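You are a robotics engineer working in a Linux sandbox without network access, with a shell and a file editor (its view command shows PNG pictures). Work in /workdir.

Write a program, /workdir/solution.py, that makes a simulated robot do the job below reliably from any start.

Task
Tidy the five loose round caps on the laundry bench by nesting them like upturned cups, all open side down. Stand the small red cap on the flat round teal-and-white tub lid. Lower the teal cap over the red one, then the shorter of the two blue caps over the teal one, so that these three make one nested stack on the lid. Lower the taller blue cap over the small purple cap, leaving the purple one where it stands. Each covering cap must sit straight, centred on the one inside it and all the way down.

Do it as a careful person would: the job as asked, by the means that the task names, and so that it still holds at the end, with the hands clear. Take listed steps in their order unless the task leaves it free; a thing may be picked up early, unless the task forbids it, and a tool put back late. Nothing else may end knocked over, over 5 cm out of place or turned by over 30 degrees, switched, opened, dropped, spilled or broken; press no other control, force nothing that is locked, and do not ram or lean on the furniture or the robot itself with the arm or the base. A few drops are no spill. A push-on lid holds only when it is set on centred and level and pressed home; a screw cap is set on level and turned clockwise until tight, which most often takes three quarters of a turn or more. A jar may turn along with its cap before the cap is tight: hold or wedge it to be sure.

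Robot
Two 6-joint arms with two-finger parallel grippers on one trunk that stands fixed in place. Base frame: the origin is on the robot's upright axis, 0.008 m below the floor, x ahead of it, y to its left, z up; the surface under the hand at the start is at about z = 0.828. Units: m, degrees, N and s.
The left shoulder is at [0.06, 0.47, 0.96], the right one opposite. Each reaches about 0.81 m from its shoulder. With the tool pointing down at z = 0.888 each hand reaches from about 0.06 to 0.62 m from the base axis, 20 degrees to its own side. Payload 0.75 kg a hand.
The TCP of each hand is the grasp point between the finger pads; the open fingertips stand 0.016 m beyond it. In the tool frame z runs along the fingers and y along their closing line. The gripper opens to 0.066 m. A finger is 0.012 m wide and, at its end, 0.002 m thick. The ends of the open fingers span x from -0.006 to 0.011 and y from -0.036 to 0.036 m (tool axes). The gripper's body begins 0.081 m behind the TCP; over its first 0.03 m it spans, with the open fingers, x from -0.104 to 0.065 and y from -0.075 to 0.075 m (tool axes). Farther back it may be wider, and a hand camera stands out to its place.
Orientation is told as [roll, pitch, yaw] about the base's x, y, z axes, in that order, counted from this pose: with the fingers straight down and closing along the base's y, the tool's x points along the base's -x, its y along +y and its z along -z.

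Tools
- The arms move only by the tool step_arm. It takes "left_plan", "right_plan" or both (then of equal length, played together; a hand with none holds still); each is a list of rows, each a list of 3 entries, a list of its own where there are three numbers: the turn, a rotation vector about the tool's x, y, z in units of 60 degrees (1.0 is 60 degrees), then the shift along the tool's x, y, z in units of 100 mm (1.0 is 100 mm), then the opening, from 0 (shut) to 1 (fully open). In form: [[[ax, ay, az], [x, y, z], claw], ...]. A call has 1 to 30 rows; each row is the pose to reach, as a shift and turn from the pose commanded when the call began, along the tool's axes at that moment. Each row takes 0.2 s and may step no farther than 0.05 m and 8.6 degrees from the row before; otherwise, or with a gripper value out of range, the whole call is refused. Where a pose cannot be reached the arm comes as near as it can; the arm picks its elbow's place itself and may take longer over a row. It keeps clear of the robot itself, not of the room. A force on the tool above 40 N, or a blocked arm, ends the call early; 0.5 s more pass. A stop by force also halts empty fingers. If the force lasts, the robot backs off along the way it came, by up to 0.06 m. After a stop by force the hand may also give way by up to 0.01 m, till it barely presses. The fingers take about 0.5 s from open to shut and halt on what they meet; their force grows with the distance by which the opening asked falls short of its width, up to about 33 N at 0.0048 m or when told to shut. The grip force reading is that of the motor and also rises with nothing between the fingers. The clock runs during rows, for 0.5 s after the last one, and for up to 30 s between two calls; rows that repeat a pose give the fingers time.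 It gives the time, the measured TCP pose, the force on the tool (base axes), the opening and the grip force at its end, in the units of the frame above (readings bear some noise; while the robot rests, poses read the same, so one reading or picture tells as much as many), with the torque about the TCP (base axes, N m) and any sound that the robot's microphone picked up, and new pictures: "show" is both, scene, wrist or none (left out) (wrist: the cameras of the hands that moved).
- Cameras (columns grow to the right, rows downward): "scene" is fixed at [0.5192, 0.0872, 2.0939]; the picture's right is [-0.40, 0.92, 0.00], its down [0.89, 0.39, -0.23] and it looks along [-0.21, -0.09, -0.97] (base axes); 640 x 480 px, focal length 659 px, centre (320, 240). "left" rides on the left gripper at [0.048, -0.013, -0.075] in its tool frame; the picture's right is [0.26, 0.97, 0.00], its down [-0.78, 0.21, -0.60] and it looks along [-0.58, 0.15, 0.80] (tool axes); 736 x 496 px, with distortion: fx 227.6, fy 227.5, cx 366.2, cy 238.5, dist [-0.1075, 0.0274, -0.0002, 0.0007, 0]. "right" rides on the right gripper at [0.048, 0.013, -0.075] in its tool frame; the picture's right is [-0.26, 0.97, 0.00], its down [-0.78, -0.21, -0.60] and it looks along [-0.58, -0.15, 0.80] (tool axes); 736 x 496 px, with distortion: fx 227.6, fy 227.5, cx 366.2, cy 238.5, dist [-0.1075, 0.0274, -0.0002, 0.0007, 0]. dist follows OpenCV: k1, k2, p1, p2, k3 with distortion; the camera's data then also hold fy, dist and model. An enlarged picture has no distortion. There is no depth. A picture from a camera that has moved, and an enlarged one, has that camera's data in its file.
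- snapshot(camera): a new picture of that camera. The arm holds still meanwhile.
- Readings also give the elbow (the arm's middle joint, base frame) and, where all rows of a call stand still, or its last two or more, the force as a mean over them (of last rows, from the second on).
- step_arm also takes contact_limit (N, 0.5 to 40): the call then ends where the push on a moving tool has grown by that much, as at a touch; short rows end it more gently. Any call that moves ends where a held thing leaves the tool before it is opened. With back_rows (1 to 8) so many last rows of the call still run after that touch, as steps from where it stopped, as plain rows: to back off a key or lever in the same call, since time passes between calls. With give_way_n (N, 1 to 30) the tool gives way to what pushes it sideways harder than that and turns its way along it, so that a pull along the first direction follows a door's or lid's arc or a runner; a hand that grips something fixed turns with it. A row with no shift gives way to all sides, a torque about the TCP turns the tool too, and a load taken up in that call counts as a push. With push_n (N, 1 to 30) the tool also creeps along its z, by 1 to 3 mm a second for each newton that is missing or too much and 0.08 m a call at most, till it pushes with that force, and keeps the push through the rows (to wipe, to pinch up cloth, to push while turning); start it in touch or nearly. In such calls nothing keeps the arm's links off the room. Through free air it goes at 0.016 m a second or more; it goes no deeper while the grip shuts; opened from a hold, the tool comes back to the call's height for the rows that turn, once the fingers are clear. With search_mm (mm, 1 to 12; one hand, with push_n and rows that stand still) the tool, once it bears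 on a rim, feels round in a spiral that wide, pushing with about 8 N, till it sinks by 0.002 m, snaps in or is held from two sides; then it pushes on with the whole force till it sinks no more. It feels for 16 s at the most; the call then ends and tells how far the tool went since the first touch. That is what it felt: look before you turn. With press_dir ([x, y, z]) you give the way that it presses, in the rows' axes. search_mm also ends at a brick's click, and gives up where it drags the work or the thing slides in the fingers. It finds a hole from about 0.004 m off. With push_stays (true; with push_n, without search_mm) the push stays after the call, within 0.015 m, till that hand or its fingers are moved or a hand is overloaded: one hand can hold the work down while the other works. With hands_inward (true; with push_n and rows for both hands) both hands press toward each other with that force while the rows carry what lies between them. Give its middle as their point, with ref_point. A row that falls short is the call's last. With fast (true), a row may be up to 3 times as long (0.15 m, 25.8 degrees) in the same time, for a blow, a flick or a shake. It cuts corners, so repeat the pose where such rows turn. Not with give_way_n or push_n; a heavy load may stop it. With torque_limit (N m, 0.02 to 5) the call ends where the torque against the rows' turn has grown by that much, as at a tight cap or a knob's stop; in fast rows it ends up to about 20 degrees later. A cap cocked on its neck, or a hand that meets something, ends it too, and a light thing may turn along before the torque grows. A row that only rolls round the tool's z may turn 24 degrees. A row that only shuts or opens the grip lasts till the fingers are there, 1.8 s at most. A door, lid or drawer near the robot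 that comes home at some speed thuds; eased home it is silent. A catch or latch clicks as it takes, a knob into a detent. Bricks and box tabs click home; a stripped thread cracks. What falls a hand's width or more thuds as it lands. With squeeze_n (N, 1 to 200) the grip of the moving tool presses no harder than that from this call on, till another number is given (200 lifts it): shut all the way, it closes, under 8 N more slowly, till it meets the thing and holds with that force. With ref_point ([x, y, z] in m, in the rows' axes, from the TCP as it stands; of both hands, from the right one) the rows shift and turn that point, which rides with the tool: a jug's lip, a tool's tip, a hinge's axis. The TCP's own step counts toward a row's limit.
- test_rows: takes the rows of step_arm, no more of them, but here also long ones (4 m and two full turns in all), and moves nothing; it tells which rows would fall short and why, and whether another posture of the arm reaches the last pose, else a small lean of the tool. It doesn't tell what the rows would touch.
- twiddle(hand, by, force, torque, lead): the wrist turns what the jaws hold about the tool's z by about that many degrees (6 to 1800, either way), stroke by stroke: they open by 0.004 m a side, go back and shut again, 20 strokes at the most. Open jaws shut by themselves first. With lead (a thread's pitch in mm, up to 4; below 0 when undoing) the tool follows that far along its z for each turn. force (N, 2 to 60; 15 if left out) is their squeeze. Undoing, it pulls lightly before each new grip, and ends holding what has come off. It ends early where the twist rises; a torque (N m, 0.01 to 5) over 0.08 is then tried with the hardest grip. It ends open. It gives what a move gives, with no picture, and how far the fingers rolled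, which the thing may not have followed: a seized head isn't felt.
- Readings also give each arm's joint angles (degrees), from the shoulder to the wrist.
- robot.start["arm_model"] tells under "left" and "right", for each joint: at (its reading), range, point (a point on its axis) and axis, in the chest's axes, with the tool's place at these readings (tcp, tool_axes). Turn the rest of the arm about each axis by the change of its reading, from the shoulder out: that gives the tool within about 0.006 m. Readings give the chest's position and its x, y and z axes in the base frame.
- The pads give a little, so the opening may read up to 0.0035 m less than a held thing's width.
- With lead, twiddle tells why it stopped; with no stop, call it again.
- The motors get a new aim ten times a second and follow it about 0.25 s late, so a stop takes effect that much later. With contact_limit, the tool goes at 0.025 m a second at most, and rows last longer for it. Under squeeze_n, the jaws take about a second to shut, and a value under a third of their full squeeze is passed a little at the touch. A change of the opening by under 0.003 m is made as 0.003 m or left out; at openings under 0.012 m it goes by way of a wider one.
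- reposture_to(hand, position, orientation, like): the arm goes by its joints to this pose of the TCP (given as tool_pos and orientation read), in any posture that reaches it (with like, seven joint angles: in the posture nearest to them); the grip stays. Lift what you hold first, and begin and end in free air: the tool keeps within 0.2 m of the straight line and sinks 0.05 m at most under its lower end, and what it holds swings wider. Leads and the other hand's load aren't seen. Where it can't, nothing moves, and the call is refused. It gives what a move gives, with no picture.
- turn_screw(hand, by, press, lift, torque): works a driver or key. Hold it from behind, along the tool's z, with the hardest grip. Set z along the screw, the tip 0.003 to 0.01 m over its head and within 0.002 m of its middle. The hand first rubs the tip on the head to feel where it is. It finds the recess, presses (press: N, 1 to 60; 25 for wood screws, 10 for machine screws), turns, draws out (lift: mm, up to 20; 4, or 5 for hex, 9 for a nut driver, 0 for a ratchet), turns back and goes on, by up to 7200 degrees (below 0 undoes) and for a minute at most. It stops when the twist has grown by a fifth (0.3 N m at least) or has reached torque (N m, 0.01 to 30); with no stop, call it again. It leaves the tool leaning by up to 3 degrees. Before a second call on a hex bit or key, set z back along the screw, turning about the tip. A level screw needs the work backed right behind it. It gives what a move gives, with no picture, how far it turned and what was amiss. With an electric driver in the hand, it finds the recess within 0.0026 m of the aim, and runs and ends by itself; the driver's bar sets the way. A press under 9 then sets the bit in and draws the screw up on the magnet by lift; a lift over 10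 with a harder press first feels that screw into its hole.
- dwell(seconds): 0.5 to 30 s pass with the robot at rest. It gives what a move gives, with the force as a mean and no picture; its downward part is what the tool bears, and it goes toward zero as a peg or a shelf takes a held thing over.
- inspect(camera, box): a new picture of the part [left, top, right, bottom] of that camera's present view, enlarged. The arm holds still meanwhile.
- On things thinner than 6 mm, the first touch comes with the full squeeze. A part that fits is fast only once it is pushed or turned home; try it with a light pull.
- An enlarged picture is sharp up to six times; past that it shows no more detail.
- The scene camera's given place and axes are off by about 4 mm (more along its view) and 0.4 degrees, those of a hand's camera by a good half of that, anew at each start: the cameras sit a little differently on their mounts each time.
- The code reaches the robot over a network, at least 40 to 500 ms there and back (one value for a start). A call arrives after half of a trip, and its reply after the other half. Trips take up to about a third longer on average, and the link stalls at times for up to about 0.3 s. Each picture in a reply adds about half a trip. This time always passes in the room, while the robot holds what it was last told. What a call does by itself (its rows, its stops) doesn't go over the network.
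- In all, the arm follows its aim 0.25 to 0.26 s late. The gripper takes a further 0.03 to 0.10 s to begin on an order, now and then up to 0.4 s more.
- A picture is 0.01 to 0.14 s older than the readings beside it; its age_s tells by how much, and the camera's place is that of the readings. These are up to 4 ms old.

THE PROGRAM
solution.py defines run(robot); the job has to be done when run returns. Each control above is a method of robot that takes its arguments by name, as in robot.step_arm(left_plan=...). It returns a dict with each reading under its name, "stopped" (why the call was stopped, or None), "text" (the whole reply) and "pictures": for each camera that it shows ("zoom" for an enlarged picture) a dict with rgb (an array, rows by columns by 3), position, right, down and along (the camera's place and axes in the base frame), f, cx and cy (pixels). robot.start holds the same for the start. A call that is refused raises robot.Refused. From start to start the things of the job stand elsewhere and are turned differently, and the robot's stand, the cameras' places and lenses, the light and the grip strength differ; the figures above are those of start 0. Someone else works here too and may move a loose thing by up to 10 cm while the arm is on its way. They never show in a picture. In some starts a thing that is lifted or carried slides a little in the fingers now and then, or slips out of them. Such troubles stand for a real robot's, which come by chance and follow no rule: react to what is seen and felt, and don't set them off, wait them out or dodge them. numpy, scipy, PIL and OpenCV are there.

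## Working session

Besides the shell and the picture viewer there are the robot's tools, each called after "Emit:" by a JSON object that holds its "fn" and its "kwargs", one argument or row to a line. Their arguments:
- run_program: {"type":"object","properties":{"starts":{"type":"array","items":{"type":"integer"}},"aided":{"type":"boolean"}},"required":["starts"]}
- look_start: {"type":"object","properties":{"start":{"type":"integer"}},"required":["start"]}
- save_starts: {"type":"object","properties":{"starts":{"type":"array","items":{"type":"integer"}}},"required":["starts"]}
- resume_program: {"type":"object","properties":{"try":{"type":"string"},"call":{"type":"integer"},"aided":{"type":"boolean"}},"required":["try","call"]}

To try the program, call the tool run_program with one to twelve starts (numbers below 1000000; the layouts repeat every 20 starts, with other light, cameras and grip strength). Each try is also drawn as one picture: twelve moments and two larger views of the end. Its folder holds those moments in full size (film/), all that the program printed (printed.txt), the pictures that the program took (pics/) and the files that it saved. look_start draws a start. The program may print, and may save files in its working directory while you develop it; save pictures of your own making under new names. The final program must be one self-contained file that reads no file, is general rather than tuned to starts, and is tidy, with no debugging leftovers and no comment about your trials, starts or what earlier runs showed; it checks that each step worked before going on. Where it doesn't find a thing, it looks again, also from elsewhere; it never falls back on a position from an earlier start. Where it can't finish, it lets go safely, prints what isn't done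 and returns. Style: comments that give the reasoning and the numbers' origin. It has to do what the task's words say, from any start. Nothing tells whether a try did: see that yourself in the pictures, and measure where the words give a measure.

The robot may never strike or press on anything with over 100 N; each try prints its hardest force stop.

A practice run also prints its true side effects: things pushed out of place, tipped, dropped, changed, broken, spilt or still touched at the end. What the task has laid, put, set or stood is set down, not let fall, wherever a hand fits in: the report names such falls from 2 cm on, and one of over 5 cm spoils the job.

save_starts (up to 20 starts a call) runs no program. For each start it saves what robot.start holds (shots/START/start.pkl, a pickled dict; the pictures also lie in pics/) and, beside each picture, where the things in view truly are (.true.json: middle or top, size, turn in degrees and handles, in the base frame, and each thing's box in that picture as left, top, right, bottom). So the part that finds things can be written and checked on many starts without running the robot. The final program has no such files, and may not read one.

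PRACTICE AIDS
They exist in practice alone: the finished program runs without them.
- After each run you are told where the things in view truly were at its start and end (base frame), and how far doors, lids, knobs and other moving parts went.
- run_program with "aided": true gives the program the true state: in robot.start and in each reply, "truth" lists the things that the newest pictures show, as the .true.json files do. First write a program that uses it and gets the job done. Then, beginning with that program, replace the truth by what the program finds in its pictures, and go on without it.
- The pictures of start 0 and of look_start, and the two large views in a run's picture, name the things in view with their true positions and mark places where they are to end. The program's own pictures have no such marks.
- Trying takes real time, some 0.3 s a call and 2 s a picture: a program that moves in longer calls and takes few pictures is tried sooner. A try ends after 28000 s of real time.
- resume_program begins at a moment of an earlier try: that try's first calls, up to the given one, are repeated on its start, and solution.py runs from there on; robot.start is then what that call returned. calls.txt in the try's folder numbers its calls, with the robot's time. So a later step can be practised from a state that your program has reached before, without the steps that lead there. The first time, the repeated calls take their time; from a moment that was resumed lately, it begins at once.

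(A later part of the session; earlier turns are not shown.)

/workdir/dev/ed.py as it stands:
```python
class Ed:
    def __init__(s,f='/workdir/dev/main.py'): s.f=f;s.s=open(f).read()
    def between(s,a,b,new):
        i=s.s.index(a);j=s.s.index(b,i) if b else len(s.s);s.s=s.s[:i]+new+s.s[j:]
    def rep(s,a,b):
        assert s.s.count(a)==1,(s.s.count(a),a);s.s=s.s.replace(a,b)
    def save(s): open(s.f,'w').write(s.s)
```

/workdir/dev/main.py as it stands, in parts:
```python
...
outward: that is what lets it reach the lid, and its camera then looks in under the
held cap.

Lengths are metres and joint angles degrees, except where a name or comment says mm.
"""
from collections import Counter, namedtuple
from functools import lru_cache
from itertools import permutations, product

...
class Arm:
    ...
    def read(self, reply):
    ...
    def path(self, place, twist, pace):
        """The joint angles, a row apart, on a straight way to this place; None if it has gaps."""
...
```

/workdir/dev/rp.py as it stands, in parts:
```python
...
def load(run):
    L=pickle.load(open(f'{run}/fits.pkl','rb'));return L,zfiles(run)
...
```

Emit:
{"fn": "run_program", "kwargs": {
  "starts": [32,33,34,35,36,37,38,39,40,41,42,43]
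}}

```text
start 32: the program ran to its end; ended at 302 s after 224 calls; force stops 0; side effects: none; picture: runs/018_start32/film.png
truly, at the start (base frame, m): lid middle [0.327, 0.175, 0.842], turned -85.0 degrees; lid middle [0.436, 0.075, 0.833], turned -85.0 degrees; lid middle [0.421, 0.244, 0.846], turned -85.0 degrees; lid middle [0.482, -0.092, 0.848], turned -85.0 degrees; lid middle [0.378, -0.162, 0.854], turned -85.0 degrees; lid middle [0.347, -0.044, 0.84], turned -85.0 degrees
truly, at the end (base frame, m): lid middle [0.436, 0.076, 0.851], turned -85.0 degrees; lid middle [0.436, 0.075, 0.833], turned -85.0 degrees; lid middle [0.437, 0.075, 0.855], turned -99.0 degrees; lid middle [0.437, 0.074, 0.857], turned -72.0 degrees; lid middle [0.347, -0.044, 0.854], turned -73.0 degrees; lid middle [0.347, -0.044, 0.84], turned -85.0 degrees; plastic hanger middle [0.619, 0.509, 0.831], turned -85.0 degrees; sponge middle [0.615, -0.496, 0.844]; fan swing button middle [0.65, -0.383, 0.844], slid to -0.0 (shut 0.0, open 0.002); fan remote middle [0.666, -0.391, 0.835], turned -90.0 degrees; fan speed button middle [0.675, -0.383, 0.844], slid to -0.0 (shut 0.0, open 0.002)
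truly, parts that move: fan swing button slides from 0 (shut) to 2 (open) mm: -0 at the start, -0 to -0 on the way, -0 at the end; fan speed button slides from 0 (shut) to 2 (open) mm: -0 at the start, -0 to -0 on the way, -0 at the end; fan remote power button slides from 0 (shut) to 2 (open) mm: -0 at the start, -0 to -0 on the way, -0 at the end
['off [1.2, 1.0, 1.3, 0.1]'] plans 4 zooms 83 cpu 29 F (35, 145, 52.6)

start 33: the program ran to its end; ended at 327 s after 237 calls; force stops 0; side effects: none; picture: runs/018_start33/film.png
truly, at the start (base frame, m): lid middle [0.369, 0.143, 0.829], turned -91.0 degrees; lid middle [0.467, 0.031, 0.82], turned -91.0 degrees; lid middle [0.47, 0.201, 0.833], turned -91.0 degrees; lid middle [0.493, -0.14, 0.835], turned -91.0 degrees; lid middle [0.382, -0.197, 0.841], turned -91.0 degrees; lid middle [0.364, -0.077, 0.827], turned -91.0 degrees; plastic hanger middle [0.698, 0.441, 0.818], turned -91.0 degrees; drying rack remote middle [0.643, -0.373, 0.823], turned -87.0 degrees
truly, at the end (base frame, m): lid middle [0.465, 0.032, 0.839], turned -93.0 degrees; lid middle [0.466, 0.031, 0.82], turned -91.0 degrees; lid middle [0.465, 0.031, 0.843], turned -105.0 degrees; lid middle [0.464, 0.032, 0.845], turned -79.0 degrees; lid middle [0.365, -0.077, 0.841], turned -79.0 degrees; lid middle [0.364, -0.077, 0.827], turned -91.0 degrees; sponge middle [0.579, -0.557, 0.832]; rack light button middle [0.602, -0.367, 0.831], slid to -0.0 (shut 0.0, open 0.002); fan swing button middle [0.626, -0.448, 0.831], slid to -0.0 (shut 0.0, open 0.002); rack down button middle [0.627, -0.366, 0.831], slid to -0.0 (shut 0.0, open 0.002); fan remote middle [0.641, -0.458, 0.823], turned -96.0 degrees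; plastic hanger middle [0.698, 0.441, 0.818], turned -91.0 degrees; drying rack remote middle [0.643, -0.373, 0.823], turned -87.0 degrees; rack stop button middle [0.652, -0.364, 0.831], slid to -0.0 (shut 0.0, open 0.002); rack up button middle [0.677, -0.363, 0.831], slid to -0.0 (shut 0.0, open 0.002)
truly, parts that move: rack light button slides from 0 (shut) to 2 (open) mm: -0 at the start, -0 to -0 on the way, -0 at the end; fan swing button slides from 0 (shut) to 2 (open) mm: -0 at the start, -0 to -0 on the way, -0 at the end; rack down button slides from 0 (shut) to 2 (open) mm: -0 at the start, -0 to -0 on the way, -0 at the end; fan speed button slides from 0 (shut) to 2 (open) mm: -0 at the start, -0 to -0 on the way, -0 at the end; rack stop button slides from 0 (shut) to 2 (open) mm: -0 at the start, -0 to -0 on the way, -0 at the end; fan remote power button slides from 0 (shut) to 2 (open) mm: -0 at the start, -0 to -0 on the way, -0 at the end; rack up button slides from 0 (shut) to 2 (open) mm: -0 at the start, -0 to -0 on the way, -0 at the end
['off [1.4, 0.4, 0.8, 1.2]'] plans 4 zooms 82 cpu 24 F (29, 153, 60.1)

start 34: the program ran to its end; ended at 303 s after 214 calls; force stops 0; side effects: none; picture: runs/018_start34/film.png
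truly, at the start (base frame, m): lid middle [0.318, 0.149, 0.84], turned -88.0 degrees; lid middle [0.422, 0.042, 0.831], turned -88.0 degrees; lid middle [0.416, 0.212, 0.844], turned -88.0 degrees; lid middle [0.458, -0.127, 0.846], turned -88.0 degrees; lid middle [0.35, -0.19, 0.852], turned -88.0 degrees; lid middle [0.326, -0.071, 0.838], turned -88.0 degrees; rack light button middle [0.58, -0.347, 0.842], slid to -0.0 (shut 0.0, open 0.002); plastic hanger middle [0.629, 0.465, 0.829], turned -88.0 degrees; rack down button middle [0.604, -0.345, 0.842], slid to -0.0 (shut 0.0, open 0.002); rack stop button middle [0.629, -0.342, 0.842], slid to -0.0 (shut 0.0, open 0.002); drying rack remote middle [0.621, -0.351, 0.834], turned -84.0 degrees
truly, at the end (base frame, m): lid middle [0.423, 0.042, 0.85], turned -101.0 degrees; lid middle [0.422, 0.042, 0.831], turned -88.0 degrees; lid middle [0.423, 0.042, 0.854], turned -102.0 degrees; lid middle [0.423, 0.043, 0.856], turned -73.0 degrees; lid middle [0.327, -0.071, 0.852], turned -75.0 degrees; lid middle [0.326, -0.071, 0.838], turned -88.0 degrees; sponge middle [0.568, -0.538, 0.843]; plastic hanger middle [0.629, 0.465, 0.829], turned -88.0 degrees; rack light button middle [0.58, -0.347, 0.842], slid to -0.0 (shut 0.0, open 0.002); fan swing button middle [0.609, -0.427, 0.842], slid to -0.0 (shut 0.0, open 0.002); rack down button middle [0.604, -0.345, 0.842], slid to -0.0 (shut 0.0, open 0.002); fan remote middle [0.624, -0.436, 0.834], turned -93.0 degrees; fan speed button middle [0.634, -0.428, 0.842], slid to -0.0 (shut 0.0, open 0.002); drying rack remote middle [0.621, -0.351, 0.834], turned -84.0 degrees; rack stop button middle [0.629, -0.342, 0.842], slid to -0.0 (shut 0.0, open 0.002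); fan remote power button middle [0.659, -0.43, 0.842], slid to -0.0 (shut 0.0, open 0.002)
truly, parts that move: rack light button slides from 0 (shut) to 2 (open) mm: -0 at the start, -0 to -0 on the way, -0 at the end; rack down button slides from 0 (shut) to 2 (open) mm: -0 at the start, -0 to -0 on the way, -0 at the end; rack stop button slides from 0 (shut) to 2 (open) mm: -0 at the start, -0 to -0 on the way, -0 at the end; fan swing button slides from 0 (shut) to 2 (open) mm: -0 at the start, -0 to -0 on the way, -0 at the end; fan speed button slides from 0 (shut) to 2 (open) mm: -0 at the start, -0 to -0 on the way, -0 at the end; fan remote power button slides from 0 (shut) to 2 (open) mm: -0 at the start, -0 to -0 on the way, -0 at the end; rack up button slides from 0 (shut) to 2 (open) mm: -0 at the start, -0 to -0 on the way, -0 at the end
['off [1.1, 0.7, 0.7, 1.3]'] plans 4 zooms 78 cpu 26 F (28, 15, 50.5)

start 35: the program ran to its end; ended at 336 s after 244 calls; force stops 0; side effects: none; picture: runs/018_start35/film.png
truly, at the start (base frame, m): lid middle [0.352, 0.187, 0.836], turned -87.0 degrees; lid middle [0.458, 0.083, 0.827], turned -87.0 degrees; lid middle [0.448, 0.253, 0.84], turned -87.0 degrees; lid middle [0.498, -0.085, 0.842], turned -87.0 degrees; lid middle [0.392, -0.151, 0.848], turned -87.0 degrees; lid middle [0.365, -0.032, 0.834], turned -87.0 degrees
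truly, at the end (base frame, m): lid middle [0.457, 0.082, 0.846], turned -86.0 degrees; lid middle [0.459, 0.083, 0.827], turned -87.0 degrees; lid middle [0.457, 0.083, 0.85], turned -101.0 degrees; lid middle [0.457, 0.083, 0.852], turned -98.0 degrees; lid middle [0.365, -0.032, 0.848], turned -75.0 degrees; lid middle [0.365, -0.032, 0.834], turned -87.0 degrees; sponge middle [0.617, -0.494, 0.839]; plastic hanger middle [0.656, 0.51, 0.825], turned -87.0 degrees; rack light button middle [0.624, -0.303, 0.838], slid to -0.0 (shut 0.0, open 0.002); fan remote middle [0.671, -0.39, 0.83], turned -92.0 degrees; drying rack remote middle [0.666, -0.305, 0.83], turned -83.0 degrees
truly, parts that move: rack light button slides from 0 (shut) to 2 (open) mm: -0 at the start, -0 to -0 on the way, -0 at the end; fan swing button slides from 0 (shut) to 2 (open) mm: -0 at the start, -0 to -0 on the way, -0 at the end; fan speed button slides from 0 (shut) to 2 (open) mm: -0 at the start, -0 to -0 on the way, -0 at the end; fan remote power button slides from 0 (shut) to 2 (open) mm: -0 at the start, -0 to -0 on the way, -0 at the end; rack down button slides from 0 (shut) to 2 (open) mm: -0 at the start, -0 to -0 on the way, -0 at the end; rack up button slides from 0 (shut) to 2 (open) mm: -0 at the start, -0 to -0 on the way, -0 at the end
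['off [1.3, 1.2, 0.4, 0.2]'] plans 4 zooms 81 cpu 31 F (30, 162, 62.7)

start 36: the program ran to its end; ended at 415 s after 242 calls; force stops 0; side effects: none; picture: runs/018_start36/film.png
truly, at the start (base frame, m): lid middle [0.34, 0.211, 0.843], turned -87.0 degrees; lid middle [0.446, 0.107, 0.834], turned -87.0 degrees; lid middle [0.437, 0.277, 0.847], turned -87.0 degrees; lid middle [0.485, -0.061, 0.849], turned -87.0 degrees; lid middle [0.378, -0.127, 0.855], turned -87.0 degrees; lid middle [0.352, -0.008, 0.841], turned -87.0 degrees
truly, at the end (base frame, m): lid middle [0.446, 0.105, 0.852], turned -87.0 degrees; lid middle [0.447, 0.105, 0.834], turned -87.0 degrees; lid middle [0.445, 0.104, 0.856], turned -102.0 degrees; lid middle [0.447, 0.104, 0.858], turned -102.0 degrees; lid middle [0.352, -0.009, 0.855], turned -77.0 degrees; lid middle [0.352, -0.008, 0.841], turned -87.0 degrees; sponge middle [0.602, -0.471, 0.845]; plastic hanger middle [0.646, 0.533, 0.832], turned -87.0 degrees; fan swing button middle [0.641, -0.359, 0.845], slid to -0.0 (shut 0.0, open 0.002); fan remote middle [0.656, -0.368, 0.836], turned -92.0 degrees; fan speed button middle [0.665, -0.36, 0.845], slid to -0.0 (shut 0.0, open 0.002); drying rack remote middle [0.652, -0.283, 0.836], turned -83.0 degrees
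truly, parts that move: fan swing button slides from 0 (shut) to 2 (open) mm: -0 at the start, -0 to -0 on the way, -0 at the end; fan speed button slides from 0 (shut) to 2 (open) mm: -0 at the start, -0 to -0 on the way, -0 at the end; fan remote power button slides from 0 (shut) to 2 (open) mm: -0 at the start, -0 to -0 on the way, -0 at the end; rack up button slides from 0 (shut) to 2 (open) mm: -0 at the start, -0 to -0 on the way, -0 at the end; rack light button slides from 0 (shut) to 2 (open) mm: -0 at the start, -0 to -0 on the way, -0 at the end; rack down button slides from 0 (shut) to 2 (open) mm: -0 at the start, -0 to -0 on the way, -0 at the end; rack stop button slides from 0 (shut) to 2 (open) mm: -0 at the start, -0 to -0 on the way, -0 at the end
['off [0.9, 0.6, 1.5, 1.2]'] plans 4 zooms 84 cpu 32 F (33, 119, 49.9)

start 37: the program ran to its end; ended at 331 s after 241 calls; force stops 0; side effects: none; picture: runs/018_start37/film.png
truly, at the start (base frame, m): lid middle [0.343, 0.126, 0.839], turned -94.0 degrees; lid middle [0.435, 0.009, 0.829], turned -94.0 degrees; lid middle [0.447, 0.179, 0.843], turned -94.0 degrees; lid middle [0.453, -0.163, 0.845], turned -94.0 degrees; lid middle [0.339, -0.215, 0.851], turned -94.0 degrees; lid middle [0.327, -0.093, 0.837], turned -94.0 degrees; drying rack remote middle [0.591, -0.403, 0.832], turned -90.0 degrees
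truly, at the end (base frame, m): lid middle [0.434, 0.009, 0.848], turned -106.0 degrees; lid middle [0.435, 0.009, 0.829], turned -94.0 degrees; lid middle [0.433, 0.009, 0.852], turned -109.0 degrees; lid middle [0.433, 0.009, 0.854], turned -80.0 degrees; lid middle [0.328, -0.093, 0.851], turned -82.0 degrees; lid middle [0.327, -0.093, 0.837], turned -94.0 degrees; sponge middle [0.518, -0.583, 0.841]; rack light button middle [0.55, -0.395, 0.84], slid to -0.0 (shut 0.0, open 0.002); fan swing button middle [0.57, -0.477, 0.84], slid to -0.0 (shut 0.0, open 0.002); rack down button middle [0.575, -0.395, 0.84], slid to -0.0 (shut 0.0, open 0.002); fan remote middle [0.585, -0.488, 0.832], turned -99.0 degrees; fan speed button middle [0.595, -0.481, 0.84], slid to -0.0 (shut 0.0, open 0.002); drying rack remote middle [0.591, -0.403, 0.832], turned -90.0 degrees; rack stop button middle [0.6, -0.395, 0.84], slid to -0.0 (shut 0.0, open 0.002); fan remote power button middle [0.62, -0.485, 0.84], slid to -0.0 (shut 0.0, open 0.002); rack up button middle [0.625, -0.395, 0.84], slid to -0.0 (shut 0.0, open 0.002)
truly, parts that move: fan swing button slides from 0 (shut) to 2 (open) mm: -0 at the start, -0 to -0 on the way, -0 at the end; peg jaw turns from 0 (shut) to 16 (open) degrees: -0 at the start, -0 to -0 on the way, -0 at the end; rack light button slides from 0 (shut) to 2 (open) mm: -0 at the start, -0 to -0 on the way, -0 at the end; rack down button slides from 0 (shut) to 2 (open) mm: -0 at the start, -0 to -0 on the way, -0 at the end; fan speed button slides from 0 (shut) to 2 (open) mm: -0 at the start, -0 to -0 on the way, -0 at the end; rack stop button slides from 0 (shut) to 2 (open) mm: -0 at the start, -0 to -0 on the way, -0 at the end; fan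 remote power button slides from 0 (shut) to 2 (open) mm: -0 at the start, -0 to -0 on the way, -0 at the end; rack up button slides from 0 (shut) to 2 (open) mm: -0 at the start, -0 to -0 on the way, -0 at the end
['off [1.5, 0.6, 0.6, 0.6]'] plans 4 zooms 81 cpu 24 F (29, 15, 53.9)

start 38: the program ran to its end; ended at 366 s after 234 calls; force stops 0; side effects: none; picture: runs/018_start38/film.png
truly, at the start (base frame, m): lid middle [0.285, 0.152, 0.826], turned -89.0 degrees; lid middle [0.387, 0.044, 0.817], turned -89.0 degrees; lid middle [0.384, 0.214, 0.83], turned -89.0 degrees; lid middle [0.42, -0.125, 0.832], turned -89.0 degrees; lid middle [0.312, -0.188, 0.838], turned -89.0 degrees; lid middle [0.289, -0.068, 0.824], turned -89.0 degrees
truly, at the end (base frame, m): lid middle [0.388, 0.044, 0.836], turned -101.0 degrees; lid middle [0.387, 0.044, 0.817], turned -89.0 degrees; lid middle [0.389, 0.043, 0.84], turned -102.0 degrees; lid middle [0.389, 0.044, 0.842], turned -75.0 degrees; lid middle [0.29, -0.068, 0.838], turned -77.0 degrees; lid middle [0.289, -0.068, 0.824], turned -89.0 degrees; sponge middle [0.524, -0.538, 0.829]; plastic hanger middle [0.601, 0.463, 0.815], turned -89.0 degrees; fan swing button middle [0.566, -0.428, 0.828], slid to -0.0 (shut 0.0, open 0.002); fan remote middle [0.582, -0.437, 0.82], turned -94.0 degrees; rack down button middle [0.563, -0.346, 0.828], slid to -0.0 (shut 0.0, open 0.002); fan speed button middle [0.591, -0.43, 0.828], slid to -0.0 (shut 0.0, open 0.002); drying rack remote middle [0.58, -0.352, 0.82], turned -85.0 degrees; rack stop button middle [0.588, -0.344, 0.828], slid to -0.0 (shut 0.0, open 0.002); fan remote power button middle [0.616, -0.432, 0.828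], slid to -0.0 (shut 0.0, open 0.002); rack up button middle [0.613, -0.341, 0.828], slid to -0.0 (shut 0.0, open 0.002)
truly, parts that move: fan swing button slides from 0 (shut) to 2 (open) mm: -0 at the start, -0 to -0 on the way, -0 at the end; rack light button slides from 0 (shut) to 2 (open) mm: -0 at the start, -0 to -0 on the way, -0 at the end; rack down button slides from 0 (shut) to 2 (open) mm: -0 at the start, -0 to -0 on the way, -0 at the end; fan speed button slides from 0 (shut) to 2 (open) mm: -0 at the start, -0 to -0 on the way, -0 at the end; rack stop button slides from 0 (shut) to 2 (open) mm: -0 at the start, -0 to -0 on the way, -0 at the end; fan remote power button slides from 0 (shut) to 2 (open) mm: -0 at the start, -0 to -0 on the way, -0 at the end; rack up button slides from 0 (shut) to 2 (open) mm: -0 at the start, -0 to -0 on the way, -0 at the end
['off [0.6, 1.4, 0.9, 0.9]'] plans 4 zooms 82 cpu 29 F (29, 15, 56.1)

start 39: the program ran to its end; ended at 383 s after 221 calls; force stops 0; side effects: none; picture: runs/018_start39/film.png
truly, at the start (base frame, m): lid middle [0.346, 0.117, 0.827], turned -94.0 degrees; lid middle [0.437, 0.0, 0.818], turned -94.0 degrees; lid middle [0.45, 0.169, 0.831], turned -94.0 degrees; lid middle [0.455, -0.172, 0.833], turned -94.0 degrees; lid middle [0.34, -0.224, 0.839], turned -94.0 degrees; lid middle [0.329, -0.103, 0.825], turned -94.0 degrees
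truly, at the end (base frame, m): lid middle [0.438, 0.0, 0.836], turned -107.0 degrees; lid middle [0.438, 0.0, 0.818], turned -94.0 degrees; lid middle [0.438, -0.001, 0.84], turned -108.0 degrees; lid middle [0.439, -0.001, 0.842], turned -80.0 degrees; lid middle [0.33, -0.103, 0.839], turned -82.0 degrees; lid middle [0.329, -0.103, 0.825], turned -94.0 degrees; sponge middle [0.518, -0.593, 0.829]; rack light button middle [0.551, -0.405, 0.829], slid to -0.0 (shut 0.0, open 0.002); fan swing button middle [0.571, -0.487, 0.829], slid to -0.0 (shut 0.0, open 0.002); rack down button middle [0.576, -0.405, 0.829], slid to -0.0 (shut 0.0, open 0.002); fan remote middle [0.586, -0.498, 0.82], turned -99.0 degrees; fan speed button middle [0.596, -0.491, 0.829], slid to -0.0 (shut 0.0, open 0.002); drying rack remote middle [0.592, -0.413, 0.82], turned -90.0 degrees; rack stop button middle [0.601, -0.405, 0.829], slid to -0.0 (shut 0.0, open 0.002); rack up button middle [0.626, -0.405, 0.829], slid to -0.0 (shut 0.0, open 0.002); plastic hanger middle [0.69, 0.397, 0.816], turned -94.0 degrees
truly, parts that move: peg jaw turns from 0 (shut) to 16 (open) degrees: -0 at the start, -0 to -0 on the way, -0 at the end; rack light button slides from 0 (shut) to 2 (open) mm: -0 at the start, -0 to -0 on the way, -0 at the end; fan swing button slides from 0 (shut) to 2 (open) mm: -0 at the start, -0 to -0 on the way, -0 at the end; rack down button slides from 0 (shut) to 2 (open) mm: -0 at the start, -0 to -0 on the way, -0 at the end; fan speed button slides from 0 (shut) to 2 (open) mm: -0 at the start, -0 to -0 on the way, -0 at the end; rack stop button slides from 0 (shut) to 2 (open) mm: -0 at the start, -0 to -0 on the way, -0 at the end; fan remote power button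 slides from 0 (shut) to 2 (open) mm: -0 at the start, -0 to -0 on the way, -0 at the end; rack up button slides from 0 (shut) to 2 (open) mm: -0 at the start, -0 to -0 on the way, -0 at the end
['off [0.1, 0.5, 1.2, 0.3]'] plans 4 zooms 80 cpu 25 F (30, 97, 65.8)

start 40: the program ran to its end; ended at 331 s after 249 calls; force stops 0; side effects: none; picture: runs/018_start40/film.png
truly, at the start (base frame, m): lid middle [0.357, 0.13, 0.83], turned -97.0 degrees; lid middle [0.444, 0.009, 0.821], turned -97.0 degrees; lid middle [0.464, 0.178, 0.834], turned -97.0 degrees; lid middle [0.455, -0.163, 0.836], turned -97.0 degrees; lid middle [0.339, -0.21, 0.842], turned -97.0 degrees; lid middle [0.333, -0.089, 0.828], turned -97.0 degrees
truly, at the end (base frame, m): lid middle [0.444, 0.009, 0.84], turned -108.0 degrees; lid middle [0.444, 0.009, 0.821], turned -96.0 degrees; lid middle [0.444, 0.008, 0.844], turned -104.0 degrees; lid middle [0.444, 0.009, 0.846], turned -82.0 degrees; lid middle [0.334, -0.088, 0.842], turned -85.0 degrees; lid middle [0.333, -0.089, 0.828], turned -97.0 degrees; sponge middle [0.502, -0.586, 0.832]; rack light button middle [0.542, -0.399, 0.832], slid to -0.0 (shut 0.0, open 0.002); fan swing button middle [0.559, -0.482, 0.832], slid to -0.0 (shut 0.0, open 0.002); rack down button middle [0.567, -0.4, 0.832], slid to -0.0 (shut 0.0, open 0.002); fan remote middle [0.573, -0.494, 0.824], turned -102.0 degrees; fan speed button middle [0.584, -0.487, 0.832], slid to -0.0 (shut 0.0, open 0.002); drying rack remote middle [0.583, -0.409, 0.824], turned -93.0 degrees; rack stop button middle [0.592, -0.401, 0.832], slid to -0.0 (shut 0.0, open 0.002); fan remote power button middle [0.608, -0.492, 0.832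], slid to -0.0 (shut 0.0, open 0.002); rack up button middle [0.617, -0.403, 0.832], slid to -0.0 (shut 0.0, open 0.002)
truly, parts that move: peg jaw turns from 0 (shut) to 16 (open) degrees: -0 at the start, -0 to -0 on the way, -0 at the end; rack light button slides from 0 (shut) to 2 (open) mm: -0 at the start, -0 to -0 on the way, -0 at the end; fan swing button slides from 0 (shut) to 2 (open) mm: -0 at the start, -0 to -0 on the way, -0 at the end; rack down button slides from 0 (shut) to 2 (open) mm: -0 at the start, -0 to -0 on the way, -0 at the end; fan speed button slides from 0 (shut) to 2 (open) mm: -0 at the start, -0 to -0 on the way, -0 at the end; rack stop button slides from 0 (shut) to 2 (open) mm: -0 at the start, -0 to -0 on the way, -0 at the end; fan remote power button slides from 0 (shut) to 2 (open) mm: -0 at the start, -0 to -0 on the way, -0 at the end; rack up button slides from 0 (shut) to 2 (open) mm: -0 at the start, -0 to -0 on the way, -0 at the end
['off [0.3, 0.8, 0.2, 1.0]'] plans 4 zooms 88 cpu 28 F (28, 19, 60.1)

start 41: the program ran to its end; ended at 407 s after 262 calls; force stops 0; side effects: none; picture: runs/018_start41/film.png
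truly, at the start (base frame, m): lid middle [0.303, 0.154, 0.833], turned -86.0 degrees; lid middle [0.411, 0.051, 0.824], turned -86.0 degrees; lid middle [0.399, 0.221, 0.837], turned -86.0 degrees; lid middle [0.453, -0.116, 0.839], turned -86.0 degrees; lid middle [0.347, -0.184, 0.845], turned -86.0 degrees; lid middle [0.319, -0.065, 0.831], turned -86.0 degrees
truly, at the end (base frame, m): lid middle [0.41, 0.052, 0.842], turned -97.0 degrees; lid middle [0.411, 0.051, 0.824], turned -86.0 degrees; lid middle [0.409, 0.052, 0.846], turned -100.0 degrees; lid middle [0.408, 0.051, 0.848], turned -72.0 degrees; lid middle [0.319, -0.064, 0.845], turned -73.0 degrees; lid middle [0.319, -0.065, 0.831], turned -86.0 degrees; plastic hanger middle [0.603, 0.481, 0.822], turned -86.0 degrees; sponge middle [0.577, -0.523, 0.835]; fan swing button middle [0.614, -0.411, 0.834], slid to -0.0 (shut 0.0, open 0.002); fan remote middle [0.63, -0.419, 0.826], turned -91.0 degrees; fan speed button middle [0.639, -0.411, 0.834], slid to -0.0 (shut 0.0, open 0.002); drying rack remote middle [0.624, -0.334, 0.826], turned -82.0 degrees; fan remote power button middle [0.664, -0.412, 0.834], slid to -0.0 (shut 0.0, open 0.002); rack up button middle [0.656, -0.322, 0.834], slid to -0.0 (shut 0.0, open 0.002); clothes peg middle [0.692, -0.528, 0.824], turned -11.0 degrees; peg jaw middle [0.698, -0.522, 0.824], turned to -0.0 degrees (shut 0.0, open 16.0)
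truly, parts that move: fan swing button slides from 0 (shut) to 2 (open) mm: -0 at the start, -0 to -0 on the way, -0 at the end; rack down button slides from 0 (shut) to 2 (open) mm: -0 at the start, -0 to -0 on the way, -0 at the end; fan speed button slides from 0 (shut) to 2 (open) mm: -0 at the start, -0 to -0 on the way, -0 at the end; rack stop button slides from 0 (shut) to 2 (open) mm: -0 at the start, -0 to -0 on the way, -0 at the end; fan remote power button slides from 0 (shut) to 2 (open) mm: -0 at the start, -0 to -0 on the way, -0 at the end; rack up button slides from 0 (shut) to 2 (open) mm: -0 at the start, -0 to -0 on the way, -0 at the end; peg jaw turns from 0 (shut) to 16 (open) degrees: -0 at the start, -0 to -0 on the way, -0 at the end
['off [0.9, 0.7, 1.2, 1.5]'] plans 4 zooms 84 cpu 31 F (30, 15, 53.4)

start 42: the program ran to its end; ended at 478 s after 280 calls; force stops 0; side effects: none; picture: runs/018_start42/film.png
truly, at the start (base frame, m): lid middle [0.372, 0.197, 0.828], turned -92.0 degrees; lid middle [0.469, 0.084, 0.818], turned -92.0 degrees; lid middle [0.474, 0.254, 0.832], turned -92.0 degrees; lid middle [0.494, -0.086, 0.834], turned -92.0 degrees; lid middle [0.383, -0.143, 0.84], turned -92.0 degrees; lid middle [0.366, -0.023, 0.826], turned -92.0 degrees
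truly, at the end (base frame, m): lid middle [0.469, 0.085, 0.837], turned -94.0 degrees; lid middle [0.469, 0.085, 0.818], turned -92.0 degrees; lid middle [0.468, 0.086, 0.841], turned -107.0 degrees; lid middle [0.468, 0.086, 0.843], turned -103.0 degrees; lid middle [0.366, -0.022, 0.84], turned -82.0 degrees; lid middle [0.366, -0.023, 0.826], turned -92.0 degrees; sponge middle [0.578, -0.504, 0.83]; fan swing button middle [0.625, -0.396, 0.829], slid to -0.0 (shut 0.0, open 0.002); rack light button middle [0.601, -0.314, 0.829], slid to -0.0 (shut 0.0, open 0.002); fan remote middle [0.64, -0.406, 0.821], turned -97.0 degrees; plastic hanger middle [0.703, 0.493, 0.817], turned -92.0 degrees; rack down button middle [0.626, -0.313, 0.829], slid to -0.0 (shut 0.0, open 0.002); drying rack remote middle [0.643, -0.321, 0.821], turned -88.0 degrees; rack stop button middle [0.651, -0.312, 0.829], slid to -0.0 (shut 0.0, open 0.002); clothes peg middle [0.691, -0.52, 0.819], turned -17.0 degrees; peg jaw middle [0.698, -0.515, 0.819], turned to -0.0 degrees (shut 0.0, open 16.0)
truly, parts that move: fan swing button slides from 0 (shut) to 2 (open) mm: -0 at the start, -0 to -0 on the way, -0 at the end; peg jaw turns from 0 (shut) to 16 (open) degrees: -0 at the start, -0 to -0 on the way, -0 at the end; rack light button slides from 0 (shut) to 2 (open) mm: -0 at the start, -0 to -0 on the way, -0 at the end; fan speed button slides from 0 (shut) to 2 (open) mm: -0 at the start, -0 to -0 on the way, -0 at the end; rack down button slides from 0 (shut) to 2 (open) mm: -0 at the start, -0 to -0 on the way, -0 at the end; fan remote power button slides from 0 (shut) to 2 (open) mm: -0 at the start, -0 to -0 on the way, -0 at the end; rack stop button slides from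 0 (shut) to 2 (open) mm: -0 at the start, -0 to -0 on the way, -0 at the end; rack up button slides from 0 (shut) to 2 (open) mm: -0 at the start, -0 to -0 on the way, -0 at the end
['off [0.2, 1.3, 0.8, 1.0]'] plans 4 zooms 92 cpu 32 F (32, 175, 54.8)

start 43: the program ran to its end; ended at 321 s after 232 calls; force stops 0; side effects: none; picture: runs/018_start43/film.png
truly, at the start (base frame, m): lid middle [0.308, 0.188, 0.828], turned -93.0 degrees; lid middle [0.402, 0.073, 0.819], turned -93.0 degrees; lid middle [0.41, 0.243, 0.832], turned -93.0 degrees; lid middle [0.425, -0.098, 0.834], turned -93.0 degrees; lid middle [0.312, -0.153, 0.84], turned -93.0 degrees; lid middle [0.298, -0.032, 0.826], turned -93.0 degrees; rack light button middle [0.528, -0.328, 0.83], slid to -0.0 (shut 0.0, open 0.002); rack down button middle [0.553, -0.327, 0.83], slid to -0.0 (shut 0.0, open 0.002); rack stop button middle [0.578, -0.327, 0.83], slid to -0.0 (shut 0.0, open 0.002); drying rack remote middle [0.569, -0.335, 0.822], turned -89.0 degrees; rack up button middle [0.603, -0.326, 0.83], slid to -0.0 (shut 0.0, open 0.002); fan swing button middle [0.55, -0.41, 0.83], slid to -0.0 (shut 0.0, open 0.002); plastic hanger middle [0.644, 0.478, 0.818], turned -93.0 degrees; sock middle [0.703, -0.223, 0.819], its own corners (two of the hem, then the upper outer ends) [[0.566, -0.087, 0.824], [0.635, -0.282, 0.817], [0.88, -0.316, 0.817], [0.883, -0.236, 0.819]], the middle of its top edge [0.656, -0.2, 0.817], 100% lying open; fan speed button middle [0.575, -0.413, 0.83], slid to -0.0 (shut 0.0, open 0.002)
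truly, at the end (base frame, m): lid middle [0.403, 0.072, 0.838], turned -96.0 degrees; lid middle [0.403, 0.073, 0.819], turned -93.0 degrees; lid middle [0.402, 0.072, 0.842], turned -109.0 degrees; lid middle [0.401, 0.071, 0.844], turned -80.0 degrees; lid middle [0.298, -0.032, 0.84], turned -83.0 degrees; lid middle [0.298, -0.032, 0.826], turned -93.0 degrees; sponge middle [0.501, -0.517, 0.831]; fan swing button middle [0.55, -0.41, 0.83], slid to -0.0 (shut 0.0, open 0.002); rack light button middle [0.528, -0.328, 0.83], slid to -0.0 (shut 0.0, open 0.002); fan remote middle [0.565, -0.42, 0.822], turned -98.0 degrees; fan speed button middle [0.575, -0.413, 0.83], slid to -0.0 (shut 0.0, open 0.002); rack down button middle [0.553, -0.327, 0.83], slid to -0.0 (shut 0.0, open 0.002); plastic hanger middle [0.644, 0.478, 0.818], turned -93.0 degrees; fan remote power button middle [0.6, -0.416, 0.83], slid to -0.0 (shut 0.0, open 0.002); drying rack remote middle [0.569, -0.335, 0.822], turned -89.0 degrees; rack stop button middle [0.578, -0.327, 0.83], slid to -0.0 (shut 0.0, open 0.002)
truly, parts that move: rack light button slides from 0 (shut) to 2 (open) mm: -0 at the start, -0 to -0 on the way, -0 at the end; rack down button slides from 0 (shut) to 2 (open) mm: -0 at the start, -0 to -0 on the way, -0 at the end; rack stop button slides from 0 (shut) to 2 (open) mm: -0 at the start, -0 to -0 on the way, -0 at the end; rack up button slides from 0 (shut) to 2 (open) mm: -0 at the start, -0 to -0 on the way, -0 at the end; fan swing button slides from 0 (shut) to 2 (open) mm: -0 at the start, -0 to -0 on the way, -0 at the end; fan speed button slides from 0 (shut) to 2 (open) mm: -0 at the start, -0 to -0 on the way, -0 at the end; fan remote power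 button slides from 0 (shut) to 2 (open) mm: -0 at the start, -0 to -0 on the way, -0 at the end
['off [1.0, 1.3, 0.4, 0.6]'] plans 4 zooms 83 cpu 26 F (32, 141, 57.0)
```

```bash
cd /workdir && cat > dev/margins.py <<'E'
import pickle,glob,numpy as np,sys,re
from itertools import groupby
for d in sorted(glob.glob('runs/%s_*'%sys.argv[1])):
    L=pickle.load(open(d+'/fits.pkl','rb'));m={};slides=[]
    for k,g in groupby(L,key=lambda l:(l[1]['idx'],l[0],l[6])):
        g=list(g);b=max(g,key=lambda l:l[4][-1]);n=b[3][0]
        if k[2]=='watch_base' and n=='purple' and b[3][2][0]<.01: continue
        key=(k[2] or '')[-4:]+('H' if k[1]=='held' else '')
        if b[4][-1]<m.get(key,(9,))[0]: m[key]=(round(float(b[4][-1]),2),n[:2])
        if k[1]=='held':
            a=g[0][3][1];dd=np.linalg.norm(b[4][0][1]-a[1])*1e3;t=np.degrees(np.arccos(min(1,b[4][0][0][:,2]@a[0][:,2])))
            if dd>2.5 or t>6: slides.append('%s z%d %.1fmm %.0f°'%(n[:2],k[0],dd,t))
    print(d[5:],' '.join('%s:%s%s'%(k,*v) for k,v in m.items()),slides)
E
python dev/margins.py 018
```

```text
018_start32 rvey:0.27te _cap:0.7sh heldH:0.78re base:0.62pu []
018_start33 rvey:0.19te _cap:0.76re heldH:0.79re base:0.78pu []
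018_start34 rvey:0.18te _cap:0.7te heldH:0.75te base:0.74pu []
018_start35 rvey:0.29te _cap:0.71te heldH:0.65sh base:0.58te []
018_start36 rvey:0.18te _cap:0.7te heldH:0.61sh base:0.69pu []
018_start37 rvey:0.24te _cap:0.74te heldH:0.78te base:0.81li []
018_start38 rvey:0.18te _cap:0.74te heldH:0.79te base:0.64li []
018_start39 rvey:0.2te _cap:0.75te heldH:0.76te base:0.84re []
018_start40 rvey:0.27te _cap:0.71te heldH:0.75re base:0.81li ['te z31 6.8mm 3°', 'sh z57 2.5mm 7°']
018_start41 rvey:0.19te _cap:0.65ta heldH:0.73ta base:0.81li ['ta z71 3.3mm 3°', 'ta z72 2.6mm 2°']
018_start42 rvey:0.22te _cap:0.7te heldH:0.72sh base:0.8li []
018_start43 rvey:0.29te _cap:0.73te heldH:0.75re base:0.79re []
```

View /workdir/runs/018_start40/film.png

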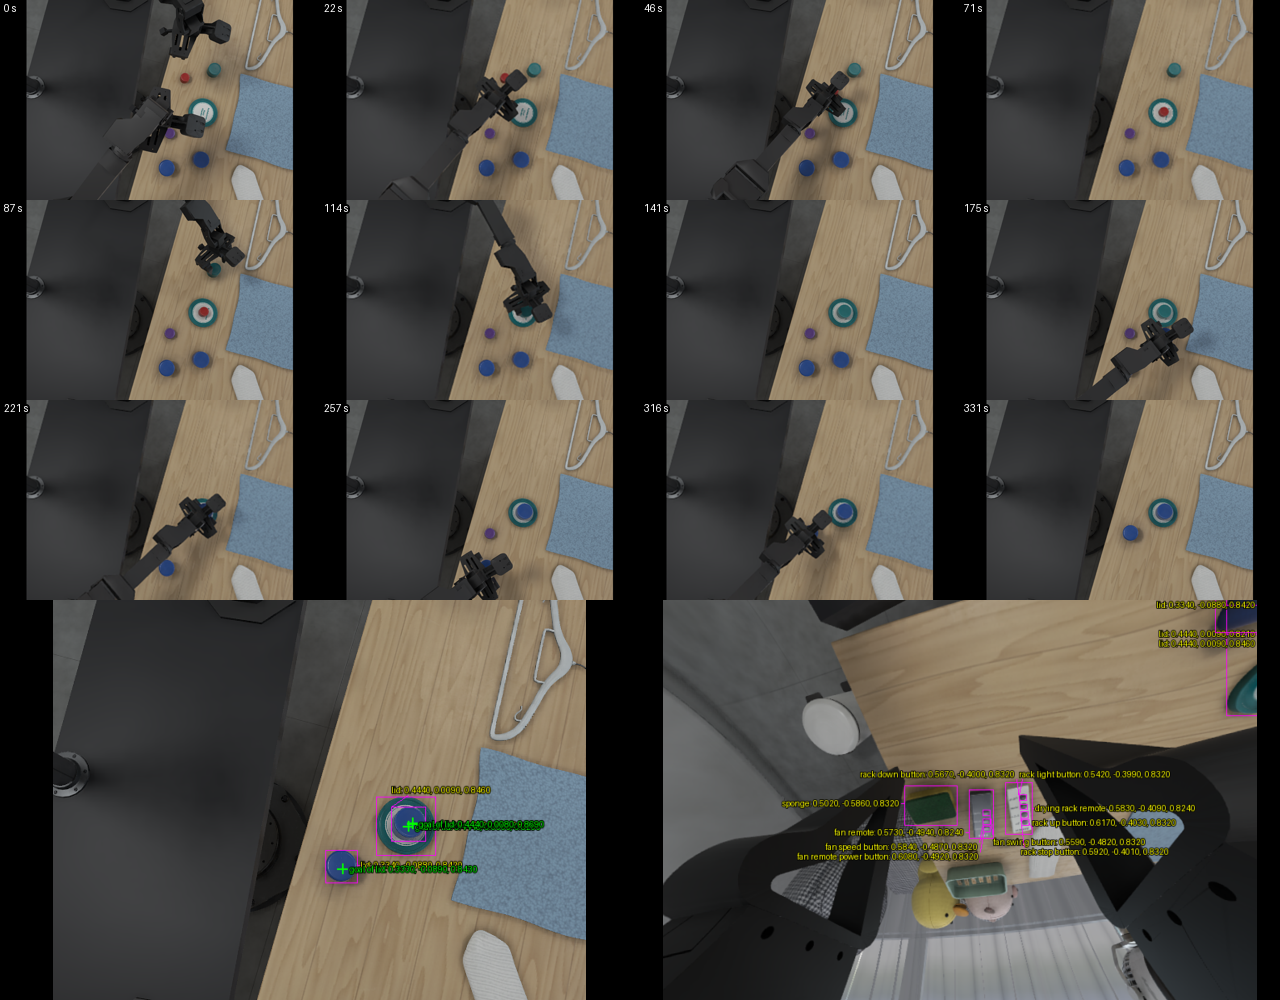

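```bash
cd /workdir && python - <<'E'
import sys;sys.path.insert(0,'dev')
from ed import Ed
e=Ed()
e.rep('''held cap.

Lengths are''','''held cap.

After each move, and after any mishap, the hands are emptied and parked, the bench is
surveyed again, and the first step that is still open is taken up.  A cover that sits
off centre is lifted off and set again; a cap that has fallen over is stood up first.

Lengths are''')
e.save()
import ast,re
src=open('dev/main.py').read();t=ast.parse(src)
names=[n.id for n in ast.walk(t) if isinstance(n,ast.Name) and isinstance(n.ctx,ast.Load)]+[n.attr for n in ast.walk(t) if isinstance(n,ast.Attribute) and isinstance(n.ctx,ast.Load)]
defs=[n.name for n in ast.walk(t) if isinstance(n,(ast.FunctionDef,ast.ClassDef))]+[a.asname or a.name for n in ast.walk(t) if isinstance(n,(ast.Import,ast.ImportFrom)) for a in n.names]+[n.id for n in ast.walk(t) if isinstance(n,ast.Name) and isinstance(n.ctx,ast.Store)]+[n.attr for n in ast.walk(t) if isinstance(n,ast.Attribute) and isinstance(n.ctx,ast.Store)]
print('unused:',sorted(set(defs)-set(names)))
print(re.findall(r'.*(?:open\(|pickle|truth|trial|debug|print\().*',src))
E
awk 'length>100' dev/main.py; cp dev/main.py solution.py; python -c "import solution"; wc -l solution.py
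```

```text
unused: ['_', '__init__']
['                print("Looking again:", trouble)', '        print(f"Not done: the {cap} cap is not seated on the {base} one.")']
1368 solution.py
```

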